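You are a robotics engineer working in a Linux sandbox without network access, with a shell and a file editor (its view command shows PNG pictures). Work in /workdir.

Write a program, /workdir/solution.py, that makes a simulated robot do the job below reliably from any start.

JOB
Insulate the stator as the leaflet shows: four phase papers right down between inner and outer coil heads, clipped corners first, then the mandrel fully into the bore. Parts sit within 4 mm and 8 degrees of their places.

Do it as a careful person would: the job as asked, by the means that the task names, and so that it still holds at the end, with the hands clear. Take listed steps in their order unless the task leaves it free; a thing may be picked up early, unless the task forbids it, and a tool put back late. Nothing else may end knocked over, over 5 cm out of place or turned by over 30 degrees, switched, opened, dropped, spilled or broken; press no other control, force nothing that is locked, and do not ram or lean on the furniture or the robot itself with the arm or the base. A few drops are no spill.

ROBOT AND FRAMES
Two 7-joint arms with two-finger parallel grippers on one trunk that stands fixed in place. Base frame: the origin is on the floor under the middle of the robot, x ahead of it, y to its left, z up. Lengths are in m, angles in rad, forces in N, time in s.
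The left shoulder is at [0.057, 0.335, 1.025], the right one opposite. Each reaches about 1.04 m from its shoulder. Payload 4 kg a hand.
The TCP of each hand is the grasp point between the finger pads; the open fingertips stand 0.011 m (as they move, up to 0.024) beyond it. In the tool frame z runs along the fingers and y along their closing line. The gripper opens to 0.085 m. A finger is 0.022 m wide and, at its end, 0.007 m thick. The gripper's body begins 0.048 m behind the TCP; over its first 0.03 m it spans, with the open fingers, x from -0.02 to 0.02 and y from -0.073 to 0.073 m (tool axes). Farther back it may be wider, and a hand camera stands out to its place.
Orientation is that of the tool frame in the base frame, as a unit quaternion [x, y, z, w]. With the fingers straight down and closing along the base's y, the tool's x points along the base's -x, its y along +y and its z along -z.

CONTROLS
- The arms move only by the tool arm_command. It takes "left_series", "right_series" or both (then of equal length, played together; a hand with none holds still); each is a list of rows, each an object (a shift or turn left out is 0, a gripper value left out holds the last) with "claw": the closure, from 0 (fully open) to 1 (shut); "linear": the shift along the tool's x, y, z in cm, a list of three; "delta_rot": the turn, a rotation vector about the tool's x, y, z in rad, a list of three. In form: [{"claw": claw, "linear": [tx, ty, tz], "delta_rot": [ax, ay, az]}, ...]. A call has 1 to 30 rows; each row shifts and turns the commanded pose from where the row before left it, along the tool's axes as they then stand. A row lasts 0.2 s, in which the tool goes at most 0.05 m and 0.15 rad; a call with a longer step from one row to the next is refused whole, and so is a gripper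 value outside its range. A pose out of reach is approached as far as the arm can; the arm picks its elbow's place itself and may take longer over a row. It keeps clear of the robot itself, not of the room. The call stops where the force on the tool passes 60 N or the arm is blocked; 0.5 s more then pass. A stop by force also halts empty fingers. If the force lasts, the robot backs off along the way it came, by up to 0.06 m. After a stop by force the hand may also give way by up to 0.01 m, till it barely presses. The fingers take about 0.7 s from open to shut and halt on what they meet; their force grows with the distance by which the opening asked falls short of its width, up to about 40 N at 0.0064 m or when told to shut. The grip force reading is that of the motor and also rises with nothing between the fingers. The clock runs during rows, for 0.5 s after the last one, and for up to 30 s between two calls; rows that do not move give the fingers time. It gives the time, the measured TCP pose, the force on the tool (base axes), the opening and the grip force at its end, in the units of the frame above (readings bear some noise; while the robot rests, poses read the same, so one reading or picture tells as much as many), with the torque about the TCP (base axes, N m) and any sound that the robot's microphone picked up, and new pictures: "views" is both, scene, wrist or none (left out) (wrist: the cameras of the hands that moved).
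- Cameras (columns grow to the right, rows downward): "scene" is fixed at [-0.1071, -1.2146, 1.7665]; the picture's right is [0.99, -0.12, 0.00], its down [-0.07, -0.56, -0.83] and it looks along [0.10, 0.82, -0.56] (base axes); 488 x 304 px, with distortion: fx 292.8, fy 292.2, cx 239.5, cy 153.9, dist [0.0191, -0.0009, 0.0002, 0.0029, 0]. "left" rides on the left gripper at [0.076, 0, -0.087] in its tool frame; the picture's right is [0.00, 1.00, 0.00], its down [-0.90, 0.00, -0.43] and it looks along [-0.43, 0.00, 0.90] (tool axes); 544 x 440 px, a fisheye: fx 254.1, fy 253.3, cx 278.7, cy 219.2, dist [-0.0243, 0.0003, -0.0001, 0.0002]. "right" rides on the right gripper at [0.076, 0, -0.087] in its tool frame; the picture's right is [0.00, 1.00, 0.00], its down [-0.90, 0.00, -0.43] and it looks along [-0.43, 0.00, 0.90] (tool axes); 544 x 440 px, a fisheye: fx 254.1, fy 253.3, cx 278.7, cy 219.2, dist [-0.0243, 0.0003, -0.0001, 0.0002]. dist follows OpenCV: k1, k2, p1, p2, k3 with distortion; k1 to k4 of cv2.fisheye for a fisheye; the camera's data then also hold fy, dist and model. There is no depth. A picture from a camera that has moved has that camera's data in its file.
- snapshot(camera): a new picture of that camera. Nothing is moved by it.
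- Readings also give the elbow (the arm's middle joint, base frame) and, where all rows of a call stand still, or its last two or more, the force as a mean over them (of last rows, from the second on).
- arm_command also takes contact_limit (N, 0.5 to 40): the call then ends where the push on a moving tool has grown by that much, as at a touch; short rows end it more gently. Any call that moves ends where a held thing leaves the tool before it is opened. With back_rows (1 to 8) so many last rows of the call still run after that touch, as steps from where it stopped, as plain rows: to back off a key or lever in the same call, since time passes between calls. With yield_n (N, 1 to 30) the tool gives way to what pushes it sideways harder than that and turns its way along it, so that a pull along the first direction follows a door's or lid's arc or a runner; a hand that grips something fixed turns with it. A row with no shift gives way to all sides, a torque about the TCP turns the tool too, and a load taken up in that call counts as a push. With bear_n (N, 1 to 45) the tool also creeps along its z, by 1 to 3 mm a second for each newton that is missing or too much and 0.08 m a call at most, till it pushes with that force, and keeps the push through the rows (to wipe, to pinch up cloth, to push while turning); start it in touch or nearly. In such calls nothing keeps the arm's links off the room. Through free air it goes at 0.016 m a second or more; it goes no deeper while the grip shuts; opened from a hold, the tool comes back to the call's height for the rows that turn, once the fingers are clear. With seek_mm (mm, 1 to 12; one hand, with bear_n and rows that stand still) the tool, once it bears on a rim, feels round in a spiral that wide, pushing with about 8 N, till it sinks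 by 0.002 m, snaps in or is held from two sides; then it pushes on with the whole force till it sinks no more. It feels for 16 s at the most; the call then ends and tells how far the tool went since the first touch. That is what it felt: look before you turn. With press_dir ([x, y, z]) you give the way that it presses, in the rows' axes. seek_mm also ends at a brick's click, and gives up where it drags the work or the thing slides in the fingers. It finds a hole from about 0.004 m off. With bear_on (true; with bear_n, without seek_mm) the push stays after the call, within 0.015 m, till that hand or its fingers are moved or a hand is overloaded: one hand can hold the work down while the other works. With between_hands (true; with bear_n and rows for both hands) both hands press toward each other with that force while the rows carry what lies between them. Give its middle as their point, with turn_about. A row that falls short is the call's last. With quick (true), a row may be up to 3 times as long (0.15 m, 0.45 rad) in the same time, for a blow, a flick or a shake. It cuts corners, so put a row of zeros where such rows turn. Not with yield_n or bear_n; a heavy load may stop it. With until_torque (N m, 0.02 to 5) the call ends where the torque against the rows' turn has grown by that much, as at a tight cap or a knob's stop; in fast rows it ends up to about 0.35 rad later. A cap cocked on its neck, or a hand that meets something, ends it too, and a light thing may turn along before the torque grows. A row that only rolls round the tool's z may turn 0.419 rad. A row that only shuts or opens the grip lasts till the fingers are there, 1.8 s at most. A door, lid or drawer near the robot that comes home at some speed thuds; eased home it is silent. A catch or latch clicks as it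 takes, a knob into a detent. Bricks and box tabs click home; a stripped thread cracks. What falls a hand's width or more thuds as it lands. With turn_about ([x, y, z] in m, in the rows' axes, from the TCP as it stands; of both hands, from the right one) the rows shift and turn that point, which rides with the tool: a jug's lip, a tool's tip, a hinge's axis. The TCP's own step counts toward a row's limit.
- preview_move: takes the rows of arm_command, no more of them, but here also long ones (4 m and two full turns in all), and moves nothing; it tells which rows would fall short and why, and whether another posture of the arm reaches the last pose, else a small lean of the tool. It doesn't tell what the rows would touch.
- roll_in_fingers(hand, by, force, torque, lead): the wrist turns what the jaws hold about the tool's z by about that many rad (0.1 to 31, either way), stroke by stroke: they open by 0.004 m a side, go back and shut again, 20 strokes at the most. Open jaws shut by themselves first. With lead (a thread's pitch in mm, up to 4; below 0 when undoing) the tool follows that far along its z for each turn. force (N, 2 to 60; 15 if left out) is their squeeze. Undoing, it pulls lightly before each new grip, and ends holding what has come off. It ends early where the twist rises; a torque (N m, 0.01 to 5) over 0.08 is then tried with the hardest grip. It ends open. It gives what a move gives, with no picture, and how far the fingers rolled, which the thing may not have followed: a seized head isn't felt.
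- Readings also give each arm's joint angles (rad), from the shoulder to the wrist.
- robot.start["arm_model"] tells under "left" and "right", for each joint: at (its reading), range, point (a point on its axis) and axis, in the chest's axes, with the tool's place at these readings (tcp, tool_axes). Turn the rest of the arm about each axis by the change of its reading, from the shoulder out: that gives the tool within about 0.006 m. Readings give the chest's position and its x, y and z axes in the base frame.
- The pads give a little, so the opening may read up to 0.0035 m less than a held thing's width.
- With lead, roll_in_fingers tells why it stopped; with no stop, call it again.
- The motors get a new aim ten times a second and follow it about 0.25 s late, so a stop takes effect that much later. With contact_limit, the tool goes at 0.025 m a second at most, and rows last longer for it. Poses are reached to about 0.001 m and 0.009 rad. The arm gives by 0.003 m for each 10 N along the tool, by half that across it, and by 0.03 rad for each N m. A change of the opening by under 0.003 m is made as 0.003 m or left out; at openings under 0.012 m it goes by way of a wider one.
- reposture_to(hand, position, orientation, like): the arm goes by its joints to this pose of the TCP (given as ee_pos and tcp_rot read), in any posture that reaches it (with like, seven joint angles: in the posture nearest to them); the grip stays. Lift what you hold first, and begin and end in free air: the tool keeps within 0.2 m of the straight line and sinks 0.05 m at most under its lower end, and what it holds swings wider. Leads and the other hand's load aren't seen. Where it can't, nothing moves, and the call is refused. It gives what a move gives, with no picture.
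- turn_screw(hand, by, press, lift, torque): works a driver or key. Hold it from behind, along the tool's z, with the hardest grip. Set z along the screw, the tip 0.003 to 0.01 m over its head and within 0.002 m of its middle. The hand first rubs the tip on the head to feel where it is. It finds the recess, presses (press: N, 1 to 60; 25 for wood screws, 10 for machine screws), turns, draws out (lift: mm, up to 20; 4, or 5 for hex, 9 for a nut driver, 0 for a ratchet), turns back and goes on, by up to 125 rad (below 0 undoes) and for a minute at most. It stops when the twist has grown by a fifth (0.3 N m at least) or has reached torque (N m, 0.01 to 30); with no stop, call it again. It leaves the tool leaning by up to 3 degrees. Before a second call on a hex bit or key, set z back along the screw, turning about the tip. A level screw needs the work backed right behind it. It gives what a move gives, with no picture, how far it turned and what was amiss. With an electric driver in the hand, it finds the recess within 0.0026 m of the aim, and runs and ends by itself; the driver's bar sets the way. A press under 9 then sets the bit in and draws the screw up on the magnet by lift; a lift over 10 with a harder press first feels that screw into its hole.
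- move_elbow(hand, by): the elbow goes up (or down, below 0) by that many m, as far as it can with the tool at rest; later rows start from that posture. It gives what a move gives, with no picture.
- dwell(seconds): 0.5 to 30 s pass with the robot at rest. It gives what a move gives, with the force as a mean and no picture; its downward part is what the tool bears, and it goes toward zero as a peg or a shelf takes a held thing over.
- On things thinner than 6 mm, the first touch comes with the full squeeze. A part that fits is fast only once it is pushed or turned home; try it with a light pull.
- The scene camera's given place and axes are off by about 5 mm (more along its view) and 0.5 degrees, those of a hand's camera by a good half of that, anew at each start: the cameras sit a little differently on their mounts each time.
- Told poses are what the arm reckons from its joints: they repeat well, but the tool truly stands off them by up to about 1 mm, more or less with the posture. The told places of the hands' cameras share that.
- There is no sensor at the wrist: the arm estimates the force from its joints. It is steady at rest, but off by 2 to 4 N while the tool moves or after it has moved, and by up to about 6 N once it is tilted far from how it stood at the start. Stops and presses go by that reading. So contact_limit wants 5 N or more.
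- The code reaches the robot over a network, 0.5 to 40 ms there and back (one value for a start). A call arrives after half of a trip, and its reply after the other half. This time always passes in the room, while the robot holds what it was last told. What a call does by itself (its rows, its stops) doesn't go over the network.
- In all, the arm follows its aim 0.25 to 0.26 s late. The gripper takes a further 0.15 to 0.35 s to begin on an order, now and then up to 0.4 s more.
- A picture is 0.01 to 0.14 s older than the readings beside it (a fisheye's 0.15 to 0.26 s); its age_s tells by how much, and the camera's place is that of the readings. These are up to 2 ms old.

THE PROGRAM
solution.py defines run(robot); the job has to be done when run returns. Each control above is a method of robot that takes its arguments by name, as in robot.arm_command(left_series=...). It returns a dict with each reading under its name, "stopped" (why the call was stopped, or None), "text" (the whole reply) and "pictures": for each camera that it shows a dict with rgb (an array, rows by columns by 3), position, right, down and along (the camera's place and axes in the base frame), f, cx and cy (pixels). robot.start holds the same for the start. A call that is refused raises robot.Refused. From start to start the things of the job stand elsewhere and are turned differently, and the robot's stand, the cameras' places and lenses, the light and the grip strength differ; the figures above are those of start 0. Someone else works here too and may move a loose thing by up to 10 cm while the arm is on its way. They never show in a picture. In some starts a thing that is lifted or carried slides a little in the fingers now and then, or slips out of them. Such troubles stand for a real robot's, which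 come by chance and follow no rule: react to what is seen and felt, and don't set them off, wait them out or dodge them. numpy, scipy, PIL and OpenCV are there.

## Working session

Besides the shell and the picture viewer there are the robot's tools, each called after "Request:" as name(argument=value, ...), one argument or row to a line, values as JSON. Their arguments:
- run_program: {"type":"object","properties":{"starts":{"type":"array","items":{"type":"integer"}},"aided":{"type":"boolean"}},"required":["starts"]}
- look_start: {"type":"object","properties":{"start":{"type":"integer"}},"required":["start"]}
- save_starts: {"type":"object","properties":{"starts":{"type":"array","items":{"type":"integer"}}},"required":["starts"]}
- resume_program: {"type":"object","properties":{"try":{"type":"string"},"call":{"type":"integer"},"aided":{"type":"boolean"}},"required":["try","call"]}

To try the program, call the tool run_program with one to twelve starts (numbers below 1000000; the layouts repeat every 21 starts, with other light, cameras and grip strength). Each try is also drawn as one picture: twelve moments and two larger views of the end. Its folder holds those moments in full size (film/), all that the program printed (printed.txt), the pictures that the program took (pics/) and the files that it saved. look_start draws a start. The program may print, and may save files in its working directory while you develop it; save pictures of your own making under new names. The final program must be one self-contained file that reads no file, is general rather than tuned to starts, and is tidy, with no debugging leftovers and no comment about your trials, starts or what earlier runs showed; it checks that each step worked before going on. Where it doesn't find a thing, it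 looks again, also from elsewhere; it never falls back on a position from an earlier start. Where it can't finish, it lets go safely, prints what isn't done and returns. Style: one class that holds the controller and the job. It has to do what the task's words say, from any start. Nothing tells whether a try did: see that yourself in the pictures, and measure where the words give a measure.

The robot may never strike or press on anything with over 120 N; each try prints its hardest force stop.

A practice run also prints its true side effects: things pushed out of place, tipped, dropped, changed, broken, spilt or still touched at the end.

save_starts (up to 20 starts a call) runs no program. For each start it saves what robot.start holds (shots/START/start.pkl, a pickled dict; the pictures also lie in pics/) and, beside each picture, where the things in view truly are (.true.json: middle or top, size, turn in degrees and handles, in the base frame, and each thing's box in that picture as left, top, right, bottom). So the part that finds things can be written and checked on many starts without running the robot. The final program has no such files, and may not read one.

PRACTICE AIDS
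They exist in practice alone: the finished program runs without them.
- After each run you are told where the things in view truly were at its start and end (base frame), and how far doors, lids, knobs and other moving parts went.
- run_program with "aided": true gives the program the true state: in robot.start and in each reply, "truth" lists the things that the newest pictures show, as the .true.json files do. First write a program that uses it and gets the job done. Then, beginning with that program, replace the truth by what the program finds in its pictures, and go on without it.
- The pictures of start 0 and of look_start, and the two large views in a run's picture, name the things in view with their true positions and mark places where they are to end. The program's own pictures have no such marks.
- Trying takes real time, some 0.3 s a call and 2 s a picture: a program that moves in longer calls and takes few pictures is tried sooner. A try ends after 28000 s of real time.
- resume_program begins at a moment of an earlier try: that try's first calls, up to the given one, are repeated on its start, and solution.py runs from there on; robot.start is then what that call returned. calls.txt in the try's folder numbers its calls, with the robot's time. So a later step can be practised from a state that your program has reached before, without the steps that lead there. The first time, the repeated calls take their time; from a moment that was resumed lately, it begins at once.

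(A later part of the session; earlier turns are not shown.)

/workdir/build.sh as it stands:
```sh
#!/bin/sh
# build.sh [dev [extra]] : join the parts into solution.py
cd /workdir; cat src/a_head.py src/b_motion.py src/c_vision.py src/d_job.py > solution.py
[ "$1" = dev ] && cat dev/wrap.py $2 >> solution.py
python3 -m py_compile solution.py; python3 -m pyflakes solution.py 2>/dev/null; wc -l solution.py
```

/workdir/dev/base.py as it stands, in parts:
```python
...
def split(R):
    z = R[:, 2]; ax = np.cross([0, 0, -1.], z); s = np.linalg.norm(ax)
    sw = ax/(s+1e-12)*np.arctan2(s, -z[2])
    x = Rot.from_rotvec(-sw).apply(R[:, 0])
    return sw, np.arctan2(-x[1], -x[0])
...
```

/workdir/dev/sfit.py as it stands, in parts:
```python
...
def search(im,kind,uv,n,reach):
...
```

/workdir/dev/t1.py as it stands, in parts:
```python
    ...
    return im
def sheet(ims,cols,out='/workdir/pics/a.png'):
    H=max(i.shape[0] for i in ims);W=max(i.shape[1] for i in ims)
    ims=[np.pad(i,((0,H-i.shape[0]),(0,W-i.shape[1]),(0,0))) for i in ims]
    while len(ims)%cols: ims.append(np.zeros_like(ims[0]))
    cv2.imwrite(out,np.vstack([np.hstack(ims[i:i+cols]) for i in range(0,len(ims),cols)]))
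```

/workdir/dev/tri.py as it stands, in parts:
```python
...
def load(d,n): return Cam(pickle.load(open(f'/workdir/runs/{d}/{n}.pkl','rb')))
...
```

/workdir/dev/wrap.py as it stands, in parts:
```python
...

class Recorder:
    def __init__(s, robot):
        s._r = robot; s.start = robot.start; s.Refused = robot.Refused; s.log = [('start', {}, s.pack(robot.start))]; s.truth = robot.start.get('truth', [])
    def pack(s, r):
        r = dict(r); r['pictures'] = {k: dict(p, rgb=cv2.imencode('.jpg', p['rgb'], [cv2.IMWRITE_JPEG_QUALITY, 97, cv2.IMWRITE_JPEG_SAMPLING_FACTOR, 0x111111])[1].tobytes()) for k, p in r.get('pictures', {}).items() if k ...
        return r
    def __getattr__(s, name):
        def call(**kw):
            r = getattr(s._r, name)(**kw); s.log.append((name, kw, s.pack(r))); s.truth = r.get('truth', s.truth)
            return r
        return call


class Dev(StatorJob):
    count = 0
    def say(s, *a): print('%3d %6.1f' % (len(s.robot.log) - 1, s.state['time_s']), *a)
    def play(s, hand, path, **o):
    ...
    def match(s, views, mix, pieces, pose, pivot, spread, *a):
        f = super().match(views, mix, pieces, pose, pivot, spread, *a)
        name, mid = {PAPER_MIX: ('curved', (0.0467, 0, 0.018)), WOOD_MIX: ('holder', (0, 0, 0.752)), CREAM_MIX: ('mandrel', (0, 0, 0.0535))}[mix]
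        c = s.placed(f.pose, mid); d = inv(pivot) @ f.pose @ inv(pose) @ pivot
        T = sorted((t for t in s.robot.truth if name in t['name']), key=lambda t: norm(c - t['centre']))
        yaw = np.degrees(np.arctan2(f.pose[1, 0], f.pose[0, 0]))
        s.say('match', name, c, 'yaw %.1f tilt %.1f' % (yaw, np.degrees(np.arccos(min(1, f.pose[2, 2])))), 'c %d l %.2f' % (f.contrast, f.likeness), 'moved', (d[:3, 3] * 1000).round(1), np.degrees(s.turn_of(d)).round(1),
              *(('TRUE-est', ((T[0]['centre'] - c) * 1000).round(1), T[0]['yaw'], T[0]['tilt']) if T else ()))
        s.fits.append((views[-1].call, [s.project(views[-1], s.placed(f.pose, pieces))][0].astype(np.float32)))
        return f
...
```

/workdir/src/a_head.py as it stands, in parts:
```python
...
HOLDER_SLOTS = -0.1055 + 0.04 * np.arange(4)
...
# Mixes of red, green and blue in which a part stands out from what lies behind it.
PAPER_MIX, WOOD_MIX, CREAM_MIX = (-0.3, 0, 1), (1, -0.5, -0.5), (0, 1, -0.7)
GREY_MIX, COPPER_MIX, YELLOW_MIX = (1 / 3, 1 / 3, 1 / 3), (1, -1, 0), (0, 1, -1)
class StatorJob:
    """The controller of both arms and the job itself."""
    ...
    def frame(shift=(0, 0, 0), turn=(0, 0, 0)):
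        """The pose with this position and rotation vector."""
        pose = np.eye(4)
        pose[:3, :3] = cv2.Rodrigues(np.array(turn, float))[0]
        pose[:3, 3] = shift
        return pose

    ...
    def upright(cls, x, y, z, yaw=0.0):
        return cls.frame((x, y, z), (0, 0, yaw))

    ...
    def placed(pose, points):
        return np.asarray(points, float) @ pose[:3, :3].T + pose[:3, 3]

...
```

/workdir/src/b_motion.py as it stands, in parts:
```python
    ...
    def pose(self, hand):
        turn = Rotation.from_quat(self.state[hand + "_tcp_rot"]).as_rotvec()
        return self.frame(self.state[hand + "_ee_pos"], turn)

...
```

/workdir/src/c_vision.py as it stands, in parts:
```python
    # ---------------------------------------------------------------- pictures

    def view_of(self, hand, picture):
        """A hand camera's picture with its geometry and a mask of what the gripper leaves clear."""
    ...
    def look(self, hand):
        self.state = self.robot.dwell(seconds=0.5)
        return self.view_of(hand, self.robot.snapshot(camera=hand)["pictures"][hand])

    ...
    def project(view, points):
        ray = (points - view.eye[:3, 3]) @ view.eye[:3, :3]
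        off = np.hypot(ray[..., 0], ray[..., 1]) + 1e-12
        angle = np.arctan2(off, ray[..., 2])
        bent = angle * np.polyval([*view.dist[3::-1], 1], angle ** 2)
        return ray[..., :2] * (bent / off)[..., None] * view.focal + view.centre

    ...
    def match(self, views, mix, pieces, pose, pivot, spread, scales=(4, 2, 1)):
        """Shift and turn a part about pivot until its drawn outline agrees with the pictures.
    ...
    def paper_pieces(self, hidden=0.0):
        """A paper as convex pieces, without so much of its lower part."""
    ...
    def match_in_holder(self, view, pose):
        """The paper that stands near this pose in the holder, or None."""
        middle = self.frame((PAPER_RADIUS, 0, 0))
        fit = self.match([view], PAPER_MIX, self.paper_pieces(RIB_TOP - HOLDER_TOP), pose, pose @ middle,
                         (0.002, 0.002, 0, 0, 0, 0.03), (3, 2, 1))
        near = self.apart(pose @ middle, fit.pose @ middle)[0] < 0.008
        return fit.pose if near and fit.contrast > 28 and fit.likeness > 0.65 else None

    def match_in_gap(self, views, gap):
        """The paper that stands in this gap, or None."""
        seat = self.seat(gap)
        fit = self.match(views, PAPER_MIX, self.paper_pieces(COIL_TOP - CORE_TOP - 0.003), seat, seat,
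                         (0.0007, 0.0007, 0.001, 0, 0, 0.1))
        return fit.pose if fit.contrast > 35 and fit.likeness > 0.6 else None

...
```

View /workdir/runs/011_start0/film.png

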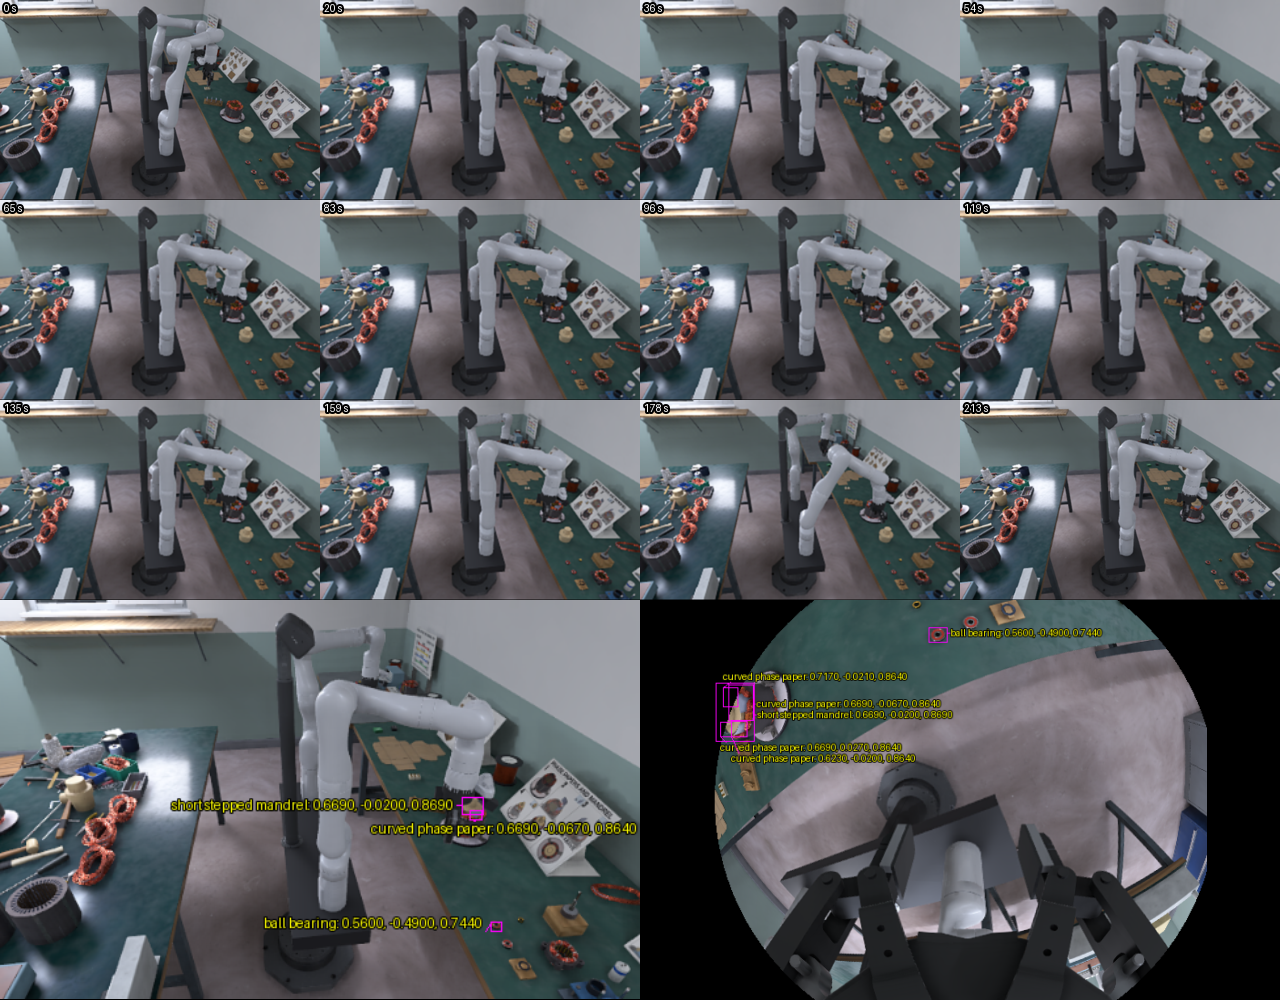

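```bash
cd /workdir; python3 - <<'E'
s=open('dev/wrap.py').read()
s=s.replace("s.state['time_s']), *a)","s.state['time_s']), *a, file=LOG, flush=True)")
s=s.replace("class Recorder:","LOG = open('log.txt', 'w')\n\n\nclass Recorder:")
s=s.replace("        s.say('match', name,","        if f.likeness > 0.55 or pose[2, 3] > 0.76 or name == 'mandrel': s.say('match', name,")
open('dev/wrap.py','w').write(s)
E
cat > dev/ev.py <<'E'
"""ev.py runs... : the unusual events of tries"""
import sys,re,glob
for d in sorted(sum((glob.glob(f'/workdir/runs/{a}*') for a in sys.argv[1:]),[])):
    print('==',d.split('/')[-1],open(d+'/printed.txt').read().strip()[-400:])
    try: L=open(d+'/log.txt').read().splitlines()
    except OSError: continue
    print('   plans:',' | '.join(l.split('PLAN ')[1] for l in L if 'PLAN' in l))
    for l in L:
        if ('NOT' in l and not re.search(r"contact_limit.*err \[ *\S+ +\S+ +[0-6]\.\d*\s*\].*force on the tool changed",l)) or 'BAD' in l or 'NOTE' in l: print('  ',l[:330])
E
./build.sh dev
```

```text
972 solution.py
```

Request:
run_program(
  starts=[1,2,3,7,13,15],
  aided=true,
)

```text
start 1: the program ran to its end; ended at 242 s after 132 calls; force stops 0; side effects: none; picture: runs/012_start1/film.png
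truly, at the start (base frame, m): curved phase paper middle [0.606, 0.071, 0.77], turned -9.0 degrees; curved phase paper middle [0.646, 0.065, 0.77], turned -9.0 degrees; curved phase paper middle [0.686, 0.059, 0.77], turned -9.0 degrees; curved phase paper middle [0.725, 0.053, 0.77], turned -9.0 degrees; short stepped mandrel middle [0.746, -0.27, 0.793], turned -70.0 degrees; cream terminal board middle [0.61, 0.33, 0.751], turned -10.0 degrees
truly, at the end (base frame, m): curved phase paper middle [0.67, -0.167, 0.864], turned -91.0 degrees; curved phase paper middle [0.623, -0.12, 0.864], turned 179.0 degrees; curved phase paper middle [0.67, -0.074, 0.864], turned 90.0 degrees; curved phase paper middle [0.718, -0.12, 0.864], turned 1.0 degrees; short stepped mandrel middle [0.671, -0.12, 0.869], turned -60.0 degrees; brown spares mailer right front ear middle [0.516, 0.52, 0.741], turned to -0.0 degrees (shut 90.0, open 0.0)
truly, parts that move: brown spares mailer right front ear turns from 90 (shut) to 0 (open) degrees: -0 at the start, -0 to -0 on the way, -0 at the end; brown spares mailer right inner wall turns from 90 (shut) to 0 (open) degrees: 0 at the start, 0 to 0 on the way, 0 at the end; brown spares mailer right wall top turns from 90 (shut) to 0 (open) degrees: 0 at the start, 0 to 0 on the way, 0 at the end; brown spares mailer right back ear turns from 90 (shut) to 0 (open) degrees: 0 at the start, 0 to 0 on the way, 0 at the end; brown spares mailer right outer wall turns from 90 (shut) to 0 (open) degrees: -0 at the start, -0 to -0 on the way, -0 at the end
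END stator [ 0.6697 -0.1195 -0.0023] todo [] time 241.6 calls 133

start 2: the program ran to its end; ended at 204 s after 120 calls; force stops 0; side effects: none; picture: runs/012_start2/film.png
truly, at the start (base frame, m): curved phase paper middle [0.496, 0.19, 0.77], turned -12.0 degrees; curved phase paper middle [0.536, 0.182, 0.77], turned -12.0 degrees; curved phase paper middle [0.575, 0.173, 0.77], turned -12.0 degrees; curved phase paper middle [0.614, 0.165, 0.77], turned -12.0 degrees; short stepped mandrel middle [0.712, -0.226, 0.793], turned -76.0 degrees; phase paper holder middle [0.553, 0.178, 0.752], turned -12.0 degrees
truly, at the end (base frame, m): curved phase paper middle [0.62, -0.117, 0.864], turned -90.0 degrees; curved phase paper middle [0.668, -0.07, 0.864], turned 0.0 degrees; curved phase paper middle [0.573, -0.071, 0.864], turned 180.0 degrees; curved phase paper middle [0.621, -0.023, 0.864], turned 90.0 degrees; short stepped mandrel middle [0.62, -0.07, 0.869], turned -56.0 degrees; brown spares mailer right front ear middle [0.466, 0.57, 0.741], turned to -0.0 degrees (shut 90.0, open 0.0); ball bearing middle [0.51, -0.54, 0.744], turned -90.0 degrees; brown spares mailer right inner wall middle [0.55, 0.498, 0.741], turned to 0.0 degrees (shut 90.0, open 0.0); cream terminal board middle [0.56, 0.38, 0.751], turned -10.0 degrees; ball bearing middle [0.51, -0.61, 0.744], turned -90.0 degrees; brown spares mailer right wall top middle [0.55, 0.53, 0.741], turned to 0.0 degrees (shut 90.0, open 0.0)
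truly, parts that move: brown spares mailer right inner wall turns from 90 (shut) to 0 (open) degrees: 0 at the start, 0 to 0 on the way, 0 at the end; brown spares mailer right wall top turns from 90 (shut) to 0 (open) degrees: 0 at the start, 0 to 0 on the way, 0 at the end; brown spares mailer right front ear turns from 90 (shut) to 0 (open) degrees: -0 at the start, -0 to -0 on the way, -0 at the end; brown spares mailer right outer wall turns from 90 (shut) to 0 (open) degrees: -0 at the start, -0 to -0 on the way, -0 at the end; brown spares mailer right back ear turns from 90 (shut) to 0 (open) degrees: 0 at the start, 0 to 0 on the way, 0 at the end; brown spares mailer right lid wing turns from 90 (shut) to 0 (open) degrees: 0 at the start, 0 to 0 on the way, 0 at the end
END stator [ 0.6189 -0.0703  0.0001] todo [] time 203.8 calls 121

start 3: the program ran to its end; ended at 210 s after 122 calls; force stops 0; side effects: none; picture: runs/012_start3/film.png
truly, at the start (base frame, m): curved phase paper middle [0.624, 0.16, 0.77], turned 29.0 degrees; curved phase paper middle [0.659, 0.18, 0.77], turned 29.0 degrees; curved phase paper middle [0.694, 0.199, 0.77], turned 29.0 degrees; curved phase paper middle [0.728, 0.219, 0.77], turned 29.0 degrees; short stepped mandrel middle [0.543, -0.249, 0.793], turned -105.0 degrees; cream terminal board middle [0.61, 0.38, 0.751], turned -10.0 degrees; phase paper holder middle [0.675, 0.189, 0.752], turned 29.0 degrees; brown spares mailer right inner wall middle [0.6, 0.498, 0.741], turned to 0.0 degrees (shut 90.0, open 0.0); brown spares mailer right wall top middle [0.6, 0.53, 0.741], turned to 0.0 degrees (shut 90.0, open 0.0); brown spares mailer right front ear middle [0.516, 0.57, 0.741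], turned to -0.0 degrees (shut 90.0, open 0.0); brown spares mailer right outer wall middle [0.6, 0.562, 0.741], turned to -0.0 degrees (shut 90.0, open 0.0)
truly, at the end (base frame, m): curved phase paper middle [0.67, -0.116, 0.864], turned -90.0 degrees; curved phase paper middle [0.624, -0.07, 0.864], turned 180.0 degrees; curved phase paper middle [0.67, -0.024, 0.864], turned 90.0 degrees; curved phase paper middle [0.716, -0.069, 0.864], turned 0.0 degrees; short stepped mandrel middle [0.671, -0.07, 0.869], turned -145.0 degrees; brown spares mailer right front ear middle [0.516, 0.57, 0.741], turned to -0.0 degrees (shut 90.0, open 0.0); ball bearing middle [0.56, -0.54, 0.744], turned -90.0 degrees
truly, parts that move: brown spares mailer right inner wall turns from 90 (shut) to 0 (open) degrees: 0 at the start, 0 to 0 on the way, 0 at the end; brown spares mailer right wall top turns from 90 (shut) to 0 (open) degrees: 0 at the start, 0 to 0 on the way, 0 at the end; brown spares mailer right front ear turns from 90 (shut) to 0 (open) degrees: -0 at the start, -0 to -0 on the way, -0 at the end; brown spares mailer right outer wall turns from 90 (shut) to 0 (open) degrees: -0 at the start, -0 to -0 on the way, -0 at the end; brown spares mailer right back ear turns from 90 (shut) to 0 (open) degrees: 0 at the start, 0 to 0 on the way, 0 at the end; brown spares mailer right lid wing turns from 90 (shut) to 0 (open) degrees: 0 at the start, 0 to 0 on the way, 0 at the end; brown spares mailer back wall turns from 90 (shut) to 0 (open) degrees: -0 at the start, -0 to -0 on the way, -0 at the end
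END stator [ 0.6694 -0.0706 -0.0023] todo [] time 210.2 calls 123

start 7: the program ran to its end; ended at 162 s after 89 calls; force stops 0; side effects: none; picture: runs/012_start7/film.png
truly, at the start (base frame, m): curved phase paper middle [0.5, 0.022, 0.77], turned 19.0 degrees; curved phase paper middle [0.538, 0.035, 0.77], turned 19.0 degrees; curved phase paper middle [0.575, 0.048, 0.77], turned 19.0 degrees; curved phase paper middle [0.613, 0.061, 0.77], turned 19.0 degrees; short stepped mandrel middle [0.558, -0.345, 0.793], turned -78.0 degrees; phase paper holder middle [0.555, 0.041, 0.752], turned 19.0 degrees; cream terminal board middle [0.61, 0.33, 0.751], turned -10.0 degrees; brown spares mailer right inner wall middle [0.6, 0.448, 0.741], turned to 0.0 degrees (shut 90.0, open 0.0); brown spares mailer right wall top middle [0.6, 0.48, 0.741], turned to 0.0 degrees (shut 90.0, open 0.0)
truly, at the end (base frame, m): curved phase paper middle [0.717, -0.121, 0.864], turned -1.0 degrees; curved phase paper middle [0.67, -0.166, 0.864], turned -90.0 degrees; curved phase paper middle [0.575, 0.049, 0.77], turned 20.0 degrees; curved phase paper middle [0.613, 0.061, 0.77], turned 19.0 degrees; short stepped mandrel middle [0.558, -0.345, 0.793], turned -78.0 degrees; brown spares mailer right front ear middle [0.516, 0.52, 0.741], turned to -0.0 degrees (shut 90.0, open 0.0)
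truly, parts that move: brown spares mailer right inner wall turns from 90 (shut) to 0 (open) degrees: 0 at the start, 0 to 0 on the way, 0 at the end; brown spares mailer right wall top turns from 90 (shut) to 0 (open) degrees: 0 at the start, 0 to 0 on the way, 0 at the end; brown spares mailer right front ear turns from 90 (shut) to 0 (open) degrees: -0 at the start, -0 to -0 on the way, -0 at the end; brown spares mailer right outer wall turns from 90 (shut) to 0 (open) degrees: -0 at the start, -0 to -0 on the way, -0 at the end
Stopped: no paper could be taken from the holder. Not done: near, left, mandrel.
END stator [ 0.6697 -0.12    0.0014] todo ['near', 'left', 'mandrel'] time 161.9 calls 90

start 13: the program ran to its end; ended at 217 s after 127 calls; force stops 0; side effects: none; picture: runs/012_start13/film.png
truly, at the start (base frame, m): curved phase paper middle [0.651, 0.266, 0.77], turned -14.0 degrees; curved phase paper middle [0.689, 0.257, 0.77], turned -14.0 degrees; curved phase paper middle [0.728, 0.247, 0.77], turned -14.0 degrees; curved phase paper middle [0.767, 0.238, 0.77], turned -14.0 degrees; short stepped mandrel middle [0.642, -0.154, 0.793], turned -105.0 degrees
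truly, at the end (base frame, m): curved phase paper middle [0.724, 0.029, 0.864], turned -179.0 degrees; curved phase paper middle [0.771, 0.076, 0.864], turned 90.0 degrees; curved phase paper middle [0.818, 0.031, 0.864], turned 0.0 degrees; curved phase paper middle [0.769, -0.016, 0.864], turned -91.0 degrees; short stepped mandrel middle [0.769, 0.03, 0.869], turned -55.0 degrees
truly, parts that move: brown spares mailer right inner wall turns from 90 (shut) to 0 (open) degrees: 0 at the start, 0 to 0 on the way, 0 at the end; brown spares mailer right wall top turns from 90 (shut) to 0 (open) degrees: 0 at the start, 0 to 0 on the way, 0 at the end; brown spares mailer right outer wall turns from 90 (shut) to 0 (open) degrees: -0 at the start, -0 to -0 on the way, -0 at the end; brown spares mailer right back ear turns from 90 (shut) to 0 (open) degrees: 0 at the start, 0 to 0 on the way, 0 at the end; brown spares mailer right front ear turns from 90 (shut) to 0 (open) degrees: -0 at the start, -0 to -0 on the way, -0 at the end; brown spares mailer right lid wing turns from 90 (shut) to 0 (open) degrees: 0 at the start, 0 to 0 on the way, 0 at the end
END stator [ 0.7705  0.0291 -0.0002] todo [] time 217.1 calls 128

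start 15: the program ran to its end; ended at 198 s after 118 calls; force stops 0; side effects: none; picture: runs/012_start15/film.png
truly, at the start (base frame, m): curved phase paper middle [0.696, -0.348, 0.77], turned -72.0 degrees; curved phase paper middle [0.708, -0.386, 0.77], turned -72.0 degrees; curved phase paper middle [0.721, -0.424, 0.77], turned -72.0 degrees; curved phase paper middle [0.733, -0.462, 0.77], turned -72.0 degrees; short stepped mandrel middle [0.506, -0.627, 0.793], turned -131.0 degrees
truly, at the end (base frame, m): curved phase paper middle [0.598, -0.485, 0.864], turned -46.0 degrees; curved phase paper middle [0.533, -0.42, 0.864], turned 136.0 degrees; curved phase paper middle [0.599, -0.42, 0.864], turned 46.0 degrees; curved phase paper middle [0.534, -0.486, 0.864], turned -134.0 degrees; short stepped mandrel middle [0.567, -0.453, 0.869], turned -110.0 degrees
truly, parts that move: brown spares mailer right inner wall turns from 90 (shut) to 0 (open) degrees: 0 at the start, 0 to 0 on the way, 0 at the end
END stator [ 0.5651 -0.4522 -0.7848] todo [] time 197.7 calls 119
```

```bash
cd /workdir; python3 dev/ev.py 012; sed -n '/PLAN near/,$p' runs/012_start7/log.txt | head -30 | cut -c1-330
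```

```text
== 012_start1 END stator [ 0.6697 -0.1195 -0.0023] todo [] time 241.6 calls 133
   plans: far left 3 lean 35 at 35 | right left 0 lean 30 at -32 | near right 0 lean 10 at -22 | left left 0 lean 25 at 30 | mandrel right lean 10
== 012_start13 END stator [ 0.7705  0.0291 -0.0002] todo [] time 217.1 calls 128
   plans: far left 2 lean 45 at 40 | right left 2 lean 25 at -30 | near left 0 lean 30 at -3 | left left 0 lean 25 at 30 | mandrel left lean 30
== 012_start15 END stator [ 0.5651 -0.4522 -0.7848] todo [] time 197.7 calls 119
   plans: far right 0 lean 5 at -20 | right right 2 lean 10 at 8 | near right 0 lean 5 at 20 | left right 0 lean 5 at 20 | mandrel right lean 0
== 012_start2 END stator [ 0.6189 -0.0703  0.0001] todo [] time 203.8 calls 121
   plans: far left 1 lean 25 at 30 | right left 0 lean 25 at -30 | near left 0 lean 25 at -30 | left left 0 lean 25 at 30 | mandrel right lean 5
== 012_start3 END stator [ 0.6694 -0.0706 -0.0023] todo [] time 210.2 calls 123
   plans: far left 3 lean 25 at 30 | right left 0 lean 20 at -27 | near left 0 lean 15 at -25 | left left 0 lean 20 at 27 | mandrel right lean 10
== 012_start7 Stopped: no paper could be taken from the holder. Not done: near, left, mandrel.
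END stator [ 0.6697 -0.12    0.0014] todo ['near', 'left', 'mandrel'] time 161.9 calls 90
   plans: far right 0 lean 25 at -30 | right right 0 lean 25 at -30 | near right 0 lean 20 at 27 | near right 0 lean 25 at 30 | near right 0 lean 25 at 30 | near right 0 lean 25 at 30 | near right 0 lean 25 at 30
    60  102.3 play right 5  NOT [0.566 0.069 0.831] err [ 0.3  0.1 -1.6] 0.002 [-1.4, -1.5, -0.6] 0.0 [ 0.67  1.3  -1.87] [ 0.8  1.  -0.   0.9  0.4  1.3 -1.9] stopped in row 5 (right hand): the held thing left the tool; the commanded pose is now the measured one
 52   90.6 PLAN near right 0 lean 20 at 27
 54   95.4 play right 14  ok [0.566 0.07  0.841] err [ 0.4  0.7 -0.8] 0.003 [-1.5, -1.4, 0.8] 0.0199 [ 0.67  1.32 -1.86] [ 0.8  1.  -0.   0.9  0.4  1.3 -1.9] 
 56   96.4 match curved [0.575  0.0479 0.77  ] yaw 18.7 tilt 0.0 c 67 l 0.96 moved [-1.1 -0.5  0. ] [ 0.   0.  -0.2] TRUE-est [0.  0.1 0. ] 19.0 0
 58   99.5 play right 5 {'contact_limit': 7} ok [0.566 0.069 0.801] err [ 0.1 -0.3 -0.4] 0.004 [-0.6, -2.3, -0.8] 0.0199 [ 0.66  1.24 -1.89] [ 0.8  1.1 -0.   0.9  0.4  1.2 -1.9] 
 59  101.0 shut 0.0021 38.5 [-1.4, -1.6, -1.2] 
 60  102.3 play right 5  NOT [0.566 0.069 0.831] err [ 0.3  0.1 -1.6] 0.002 [-1.4, -1.5, -0.6] 0.0 [ 0.67  1.3  -1.87] [ 0.8  1.  -0.   0.9  0.4  1.3 -1.9] stopped in row 5 (right hand): the held thing left the tool; the commanded pose is now the measured one
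 61  107.0 play right 21  ok [ 0.47  -0.025  0.954] err [ 0.2 -0.  -0. ] 0.005 [-0.8, -2.4, -2.3] 0.0 [0.47 0.64 0.  ] [ 0.2  0.4 -0.6  1.8  0.4  0.7 -0.3] 
 63  108.0 spot board [(0.88, [0.554, 0.04]), (0.71, [0.566, -0.388]), (0.42, [0.578, -0.468])]
 63  108.0 match holder [0.5547 0.0412 0.752 ] yaw 19.5 tilt 0.0 c 44 l 0.93 moved [1.3 0.8 0. ] [0.  0.  1.5] TRUE-est [ 0.3 -0.2  0. ] 19.0 0
 63  108.0 match curved [0.5036 0.0224 0.77  ] yaw 19.5 tilt 0.0 c 35 l 0.74 moved [ 4.3 -0.7  0. ] [0.  0.  0.1] TRUE-est [71.4 26.6  0. ] 20.0 0
 63  108.0 match curved [0.5399 0.0353 0.77  ] yaw 19.7 tilt 0.0 c 17 l 0.69 moved [ 2.9 -0.6  0. ] [0.  0.  0.2] TRUE-est [35.1 13.7  0. ] 20.0 0
 63  108.0 match curved [0.5748 0.0497 0.77  ] yaw 19.5 tilt 0.0 c 74 l 0.94 moved [0.5 1.3 0. ] [0.  0.  0.1] TRUE-est [ 0.2 -0.7  0. ] 20.0 0
 63  108.0 match curved [0.6133 0.0617 0.77  ] yaw 18.9 tilt 0.0 c 64 l 0.94 moved [ 0.8 -0.2  0. ] [ 0.   0.  -0.6] TRUE-est [-0.3 -0.7  0. ] 19.0 0
 63  108.0 PLAN near right 0 lean 25 at 30
 65  115.2 play right 22  ok [0.492 0.045 0.842] err [-0.4 -0.3  0.2] 0.003 [-0.9, -2.1, 2.7] 0.0199 [ 0.61  1.19 -2.05] [ 0.9  0.9  0.   1.2  0.4  1.2 -2. ] 
 67  116.2 match curved [0.5037 0.0223 0.77  ] yaw 19.5 tilt 0.0 c 37 l 0.63 moved [ 0.1 -0.1  0. ] [ 0.  0. -0.] TRUE-est [71.3 26.7  0. ] 20.0 0
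 68  121.0 play right 21  ok [ 0.476 -0.022  0.954] err [0.1 0.  0.1] 0.006 [-2.6, -3.2, -0.2] 0.0199 [ 0.47  0.64 -0.  ] [ 0.2  0.4 -0.6  1.8  0.4  0.7 -0.3] 
 70  122.0 spot board [(0.88, [0.554, 0.04]), (0.69, [0.566, -0.388]), (0.43, [0.478, 0.012])]
 70  122.0 match holder [0.5546 0.0413 0.752 ] yaw 19.4 tilt 0.0 c 46 l 0.93 moved [1.2 0.9 0. ] [0.  0.  1.4] TRUE-est [ 0.4 -0.3  0. ] 19.0 0
 70  122.0 match curved [0.5037 0.0227 0.77  ] yaw 19.7 tilt 0.0 c 43 l 0.74 moved [ 4.6 -0.6  0. ] [0.  0.  0.2] TRUE-est [71.3 26.3  0. ] 20.0 0
 70  122.0 match curved [0.5402 0.0353 0.77  ] yaw 19.5 tilt 0.0 c 19 l 0.70 moved [ 3.2 -0.8  0. ] [0.  0.  0.1] TRUE-est [34.8 13.7  0. ] 20.0 0
 70  122.0 match curved [0.5747 0.0499 0.77  ] yaw 19.4 tilt 0.0 c 77 l 0.95 moved [0.6 1.4 0. ] [ 0.  0. -0.] TRUE-est [ 0.3 -0.9  0. ] 20.0 0
 70  122.0 match curved [0.6131 0.0618 0.77  ] yaw 19.2 tilt 0.0 c 65 l 0.94 moved [ 0.7 -0.1  0. ] [ 0.   0.  -0.2] TRUE-est [-0.1 -0.8  0. ] 19.0 0
 70  122.0 match curved [0.4514 0.0055 0.77  ] yaw -158.7 tilt 0.0 c 12 l 0.62 moved [ 2.9 -4.4  0. ] [0.  0.  0.7] TRUE-est [123.6  43.5   0. ] 20.0 0
 70  122.0 PLAN near right 0 lean 25 at 30
 72  128.8 play right 22  ok [0.492 0.045 0.842] err [ 0.3 -0.4  0.5] 0.004 [-1.5, -3.4, -0.5] 0.0199 [ 0.61  1.19 -2.05] [ 0.9  0.9  0.   1.2  0.5  1.2 -2.1] 
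 74  129.9 match curved [0.5039 0.0224 0.77  ] yaw 19.7 tilt 0.0 c 37 l 0.63 moved [ 0.1 -0.3  0. ] [0. 0. 0.] TRUE-est [71.1 26.6  0. ] 20.0 0
 75  134.6 play right 21  ok [ 0.476 -0.022  0.954] err [0.5 0.1 0.7] 0.002 [-0.8, -1.5, -2.6] 0.0199 [0.47 0.64 0.  ] [ 0.2  0.4 -0.6  1.8  0.4  0.7 -0.4] 
 77  135.6 spot board [(0.88, [0.554, 0.04]), (0.69, [0.566, -0.384]), (0.44, [0.582, -0.464])]
 77  135.6 match holder [0.5546 0.0412 0.752 ] yaw 19.4 tilt 0.0 c 45 l 0.93 moved [1.2 0.9 0. ] [0.  0.  1.4] TRUE-est [ 0.4 -0.2  0. ] 19.0 0
```

```bash
cd /workdir; cat > dev/lib.py <<'E'
import sys,pickle,time,types,glob,re
exec(''.join(open(f'/workdir/src/{n}.py').read() for n in ('a_head','b_motion','c_vision','d_job')))
np.set_printoptions(suppress=True,linewidth=200,precision=4,legacy='1.25')
def unpack(r):
    r=dict(r); r['pictures']={k:dict(p,rgb=cv2.imdecode(np.frombuffer(p['rgb'],np.uint8),1)) for k,p in r['pictures'].items()}; return r
class Rec:
    def __init__(s,name):
        s.dir=glob.glob(f'/workdir/runs/{name}')[0] if not name.startswith('/') else name
        d=pickle.load(open(s.dir+'/record.pkl','rb')); s.log=d['log']; s.fits=d['fits']
        s.job=StatorJob(types.SimpleNamespace(start=unpack(s.log[0][2]))); s.job.belief=d['belief']
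        s.shots=[i for i,l in enumerate(s.log) if l[0]=='snapshot']
    def view(s,call,hand=None):
        r=unpack(s.log[call][2]); hand=hand or s.log[call][1]['camera']; s.job.state=s.log[max(call-1,0)][2]
        v=s.job.view_of(hand,r['pictures'][hand]); v.truth=r.get('truth',[]); v.raw=r['pictures'][hand]['rgb']; v.call=call; return v
    def shown(s,call,sc=1,crop=None,fits=True):
        v=s.view(call); return outline(v,[q for (c,h),q in s.fits if c==call and fits],sc,crop,'%s:%d'%(s.dir.split('/')[-1],call))
def outline(v,polys,sc=1,crop=None,text=''):
    im=cv2.resize(v.raw[...,::-1],None,fx=sc,fy=sc,interpolation=cv2.INTER_CUBIC)
    for P in polys:
        m=np.zeros(im.shape[:2],np.uint8)
        for q in P: cv2.fillConvexPoly(m,cv2.convexHull(np.round(((q+.5)*sc-.5)*16).astype(np.int32)),255,8,4)
        cv2.drawContours(im,cv2.findContours(m,cv2.RETR_LIST,cv2.CHAIN_APPROX_NONE)[0],-1,(0,255,0),1)
    if crop: im=im[int(crop[1]*sc):int(crop[3]*sc),int(crop[0]*sc):int(crop[2]*sc)].copy()
    cv2.putText(im,text,(4,14),0,0.45,(0,255,255),1); return im
def sheet(ims,cols,out='/workdir/pics/a.png'):
    H=max(i.shape[0] for i in ims);W=max(i.shape[1] for i in ims)
    ims=[np.pad(i,((0,H-i.shape[0]),(0,W-i.shape[1]),(0,0))) for i in ims]
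    while len(ims)%cols: ims.append(np.zeros_like(ims[0]))
    cv2.imwrite(out,np.vstack([np.hstack(ims[i:i+cols]) for i in range(0,len(ims),cols)]))
E
cat > dev/show.py <<'E'
"""show.py scale cols [crop=x0,y0,x1,y1] [nofit] run call call run call ..."""
exec(open('/workdir/dev/lib.py').read())
ims=[];crop=None;fits=True
for a in sys.argv[3:]:
    if a.startswith('crop='): crop=list(map(int,a[5:].split(',')))
    elif a=='nofit': fits=False
    elif a.isdigit(): ims.append(R.shown(int(a),float(sys.argv[1]),crop,fits))
    else: R=Rec(a)
sheet(ims,int(sys.argv[2]))
E
python3 dev/show.py 2 2 crop=130,60,430,300 nofit 012_start7 63 67
```

```text
(no output)
```

View /workdir/pics/a.png

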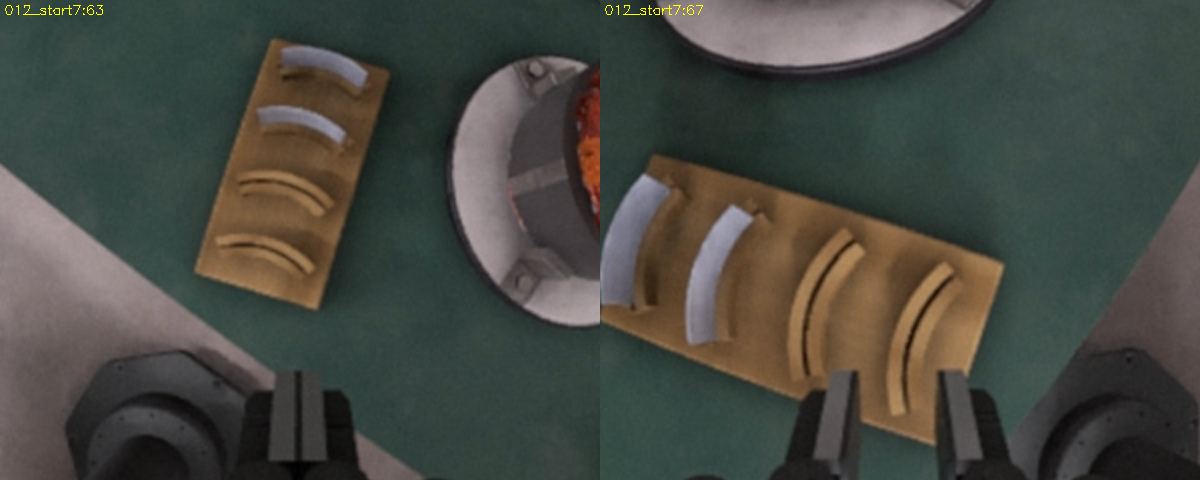

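```bash
cd /workdir; cat > dev/t6.py <<'E'
exec(open('/workdir/dev/lib.py').read())
out={}
for d in sorted(sum((glob.glob(f'/workdir/runs/{a}*') for a in sys.argv[1:]),[])):
    R=Rec(d); j=R.job
    for c in R.shots:
        v=R.view(c); H=[t for t in v.truth if 'holder' in t['name']]
        if not H or norm(v.tool[:2,3]-H[0]['centre'][:2])>0.16 or 0.0004<j.state[v.hand+'_width']<0.005: continue
        h=j.upright(*H[0]['centre'][:2],0.752,np.radians(H[0]['yaw']))
        for x in HOLDER_SLOTS:
            P=h@j.frame((x,0,0)); mid=j.placed(P,(0.0467,0,0.018)); u=j.project(v,mid)
            if not(0<u[1]<300 and 20<u[0]<520) or v.clear[int(u[1]),int(u[0])]==0: continue
            there=any('curved' in t['name'] and norm(t['centre']-mid)<0.008 for t in v.truth)
            for k in (0.3,0.55,0.7):
                f=j.match([v],(-k,0,1),j.paper_pieces(0.012),P,P@j.frame((0.05,0,0)),(0.002,0.002,0,0,0,0.03),(3,2,1))
                out.setdefault((k,there),[]).append((f.contrast,f.likeness))
for k,a in sorted(out.items()):
    a=np.array(a); print(k,len(a),'contrast',np.percentile(a[:,0],[0,2,10,50,90,98,100]).round(),'likeness',np.percentile(a[:,1],[0,2,10,50,90,98,100]).round(2))
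E
python3 dev/t6.py 011 012
```

```text
(0.3, False) 71 contrast [ 4.  5. 10. 18. 25. 43. 45.] likeness [0.1  0.12 0.33 0.52 0.69 0.74 0.75]
(0.3, True) 113 contrast [ 25.  33.  47.  71. 104. 127. 159.] likeness [0.65 0.7  0.78 0.93 0.96 0.96 0.97]
(0.55, False) 71 contrast [-1. -1.  2.  6. 11. 13. 14.] likeness [-0.09 -0.03  0.08  0.38  0.51  0.6   0.74]
(0.55, True) 113 contrast [ 21.  26.  44.  62.  88. 105. 132.] likeness [0.67 0.72 0.83 0.94 0.97 0.97 0.97]
(0.7, False) 71 contrast [-3. -2.  0.  3.  9. 12. 12.] likeness [-0.14 -0.12  0.    0.24  0.67  0.73  0.76]
(0.7, True) 113 contrast [ 19.  22.  40.  57.  82.  93. 116.] likeness [0.67 0.67 0.85 0.94 0.96 0.97 0.97]
```

```bash
cd /workdir; sed -i 's/= (-0.3, 0, 1), (1, -0.5/= (-0.55, 0, 1), (1, -0.5/' src/a_head.py; sed -i 's/fit.contrast > 28 and fit.likeness > 0.65/fit.contrast > 20 and fit.likeness > 0.7/; s/fit.contrast > 35 and fit.likeness > 0.6/fit.contrast > 30 and fit.likeness > 0.6/' src/c_vision.py; grep -n "PAPER_MIX, WOOD" src/a_head.py; ./build.sh dev
```

```text
39:PAPER_MIX, WOOD_MIX, CREAM_MIX = (-0.55, 0, 1), (1, -0.5, -0.5), (0, 1, -0.7)
972 solution.py
```

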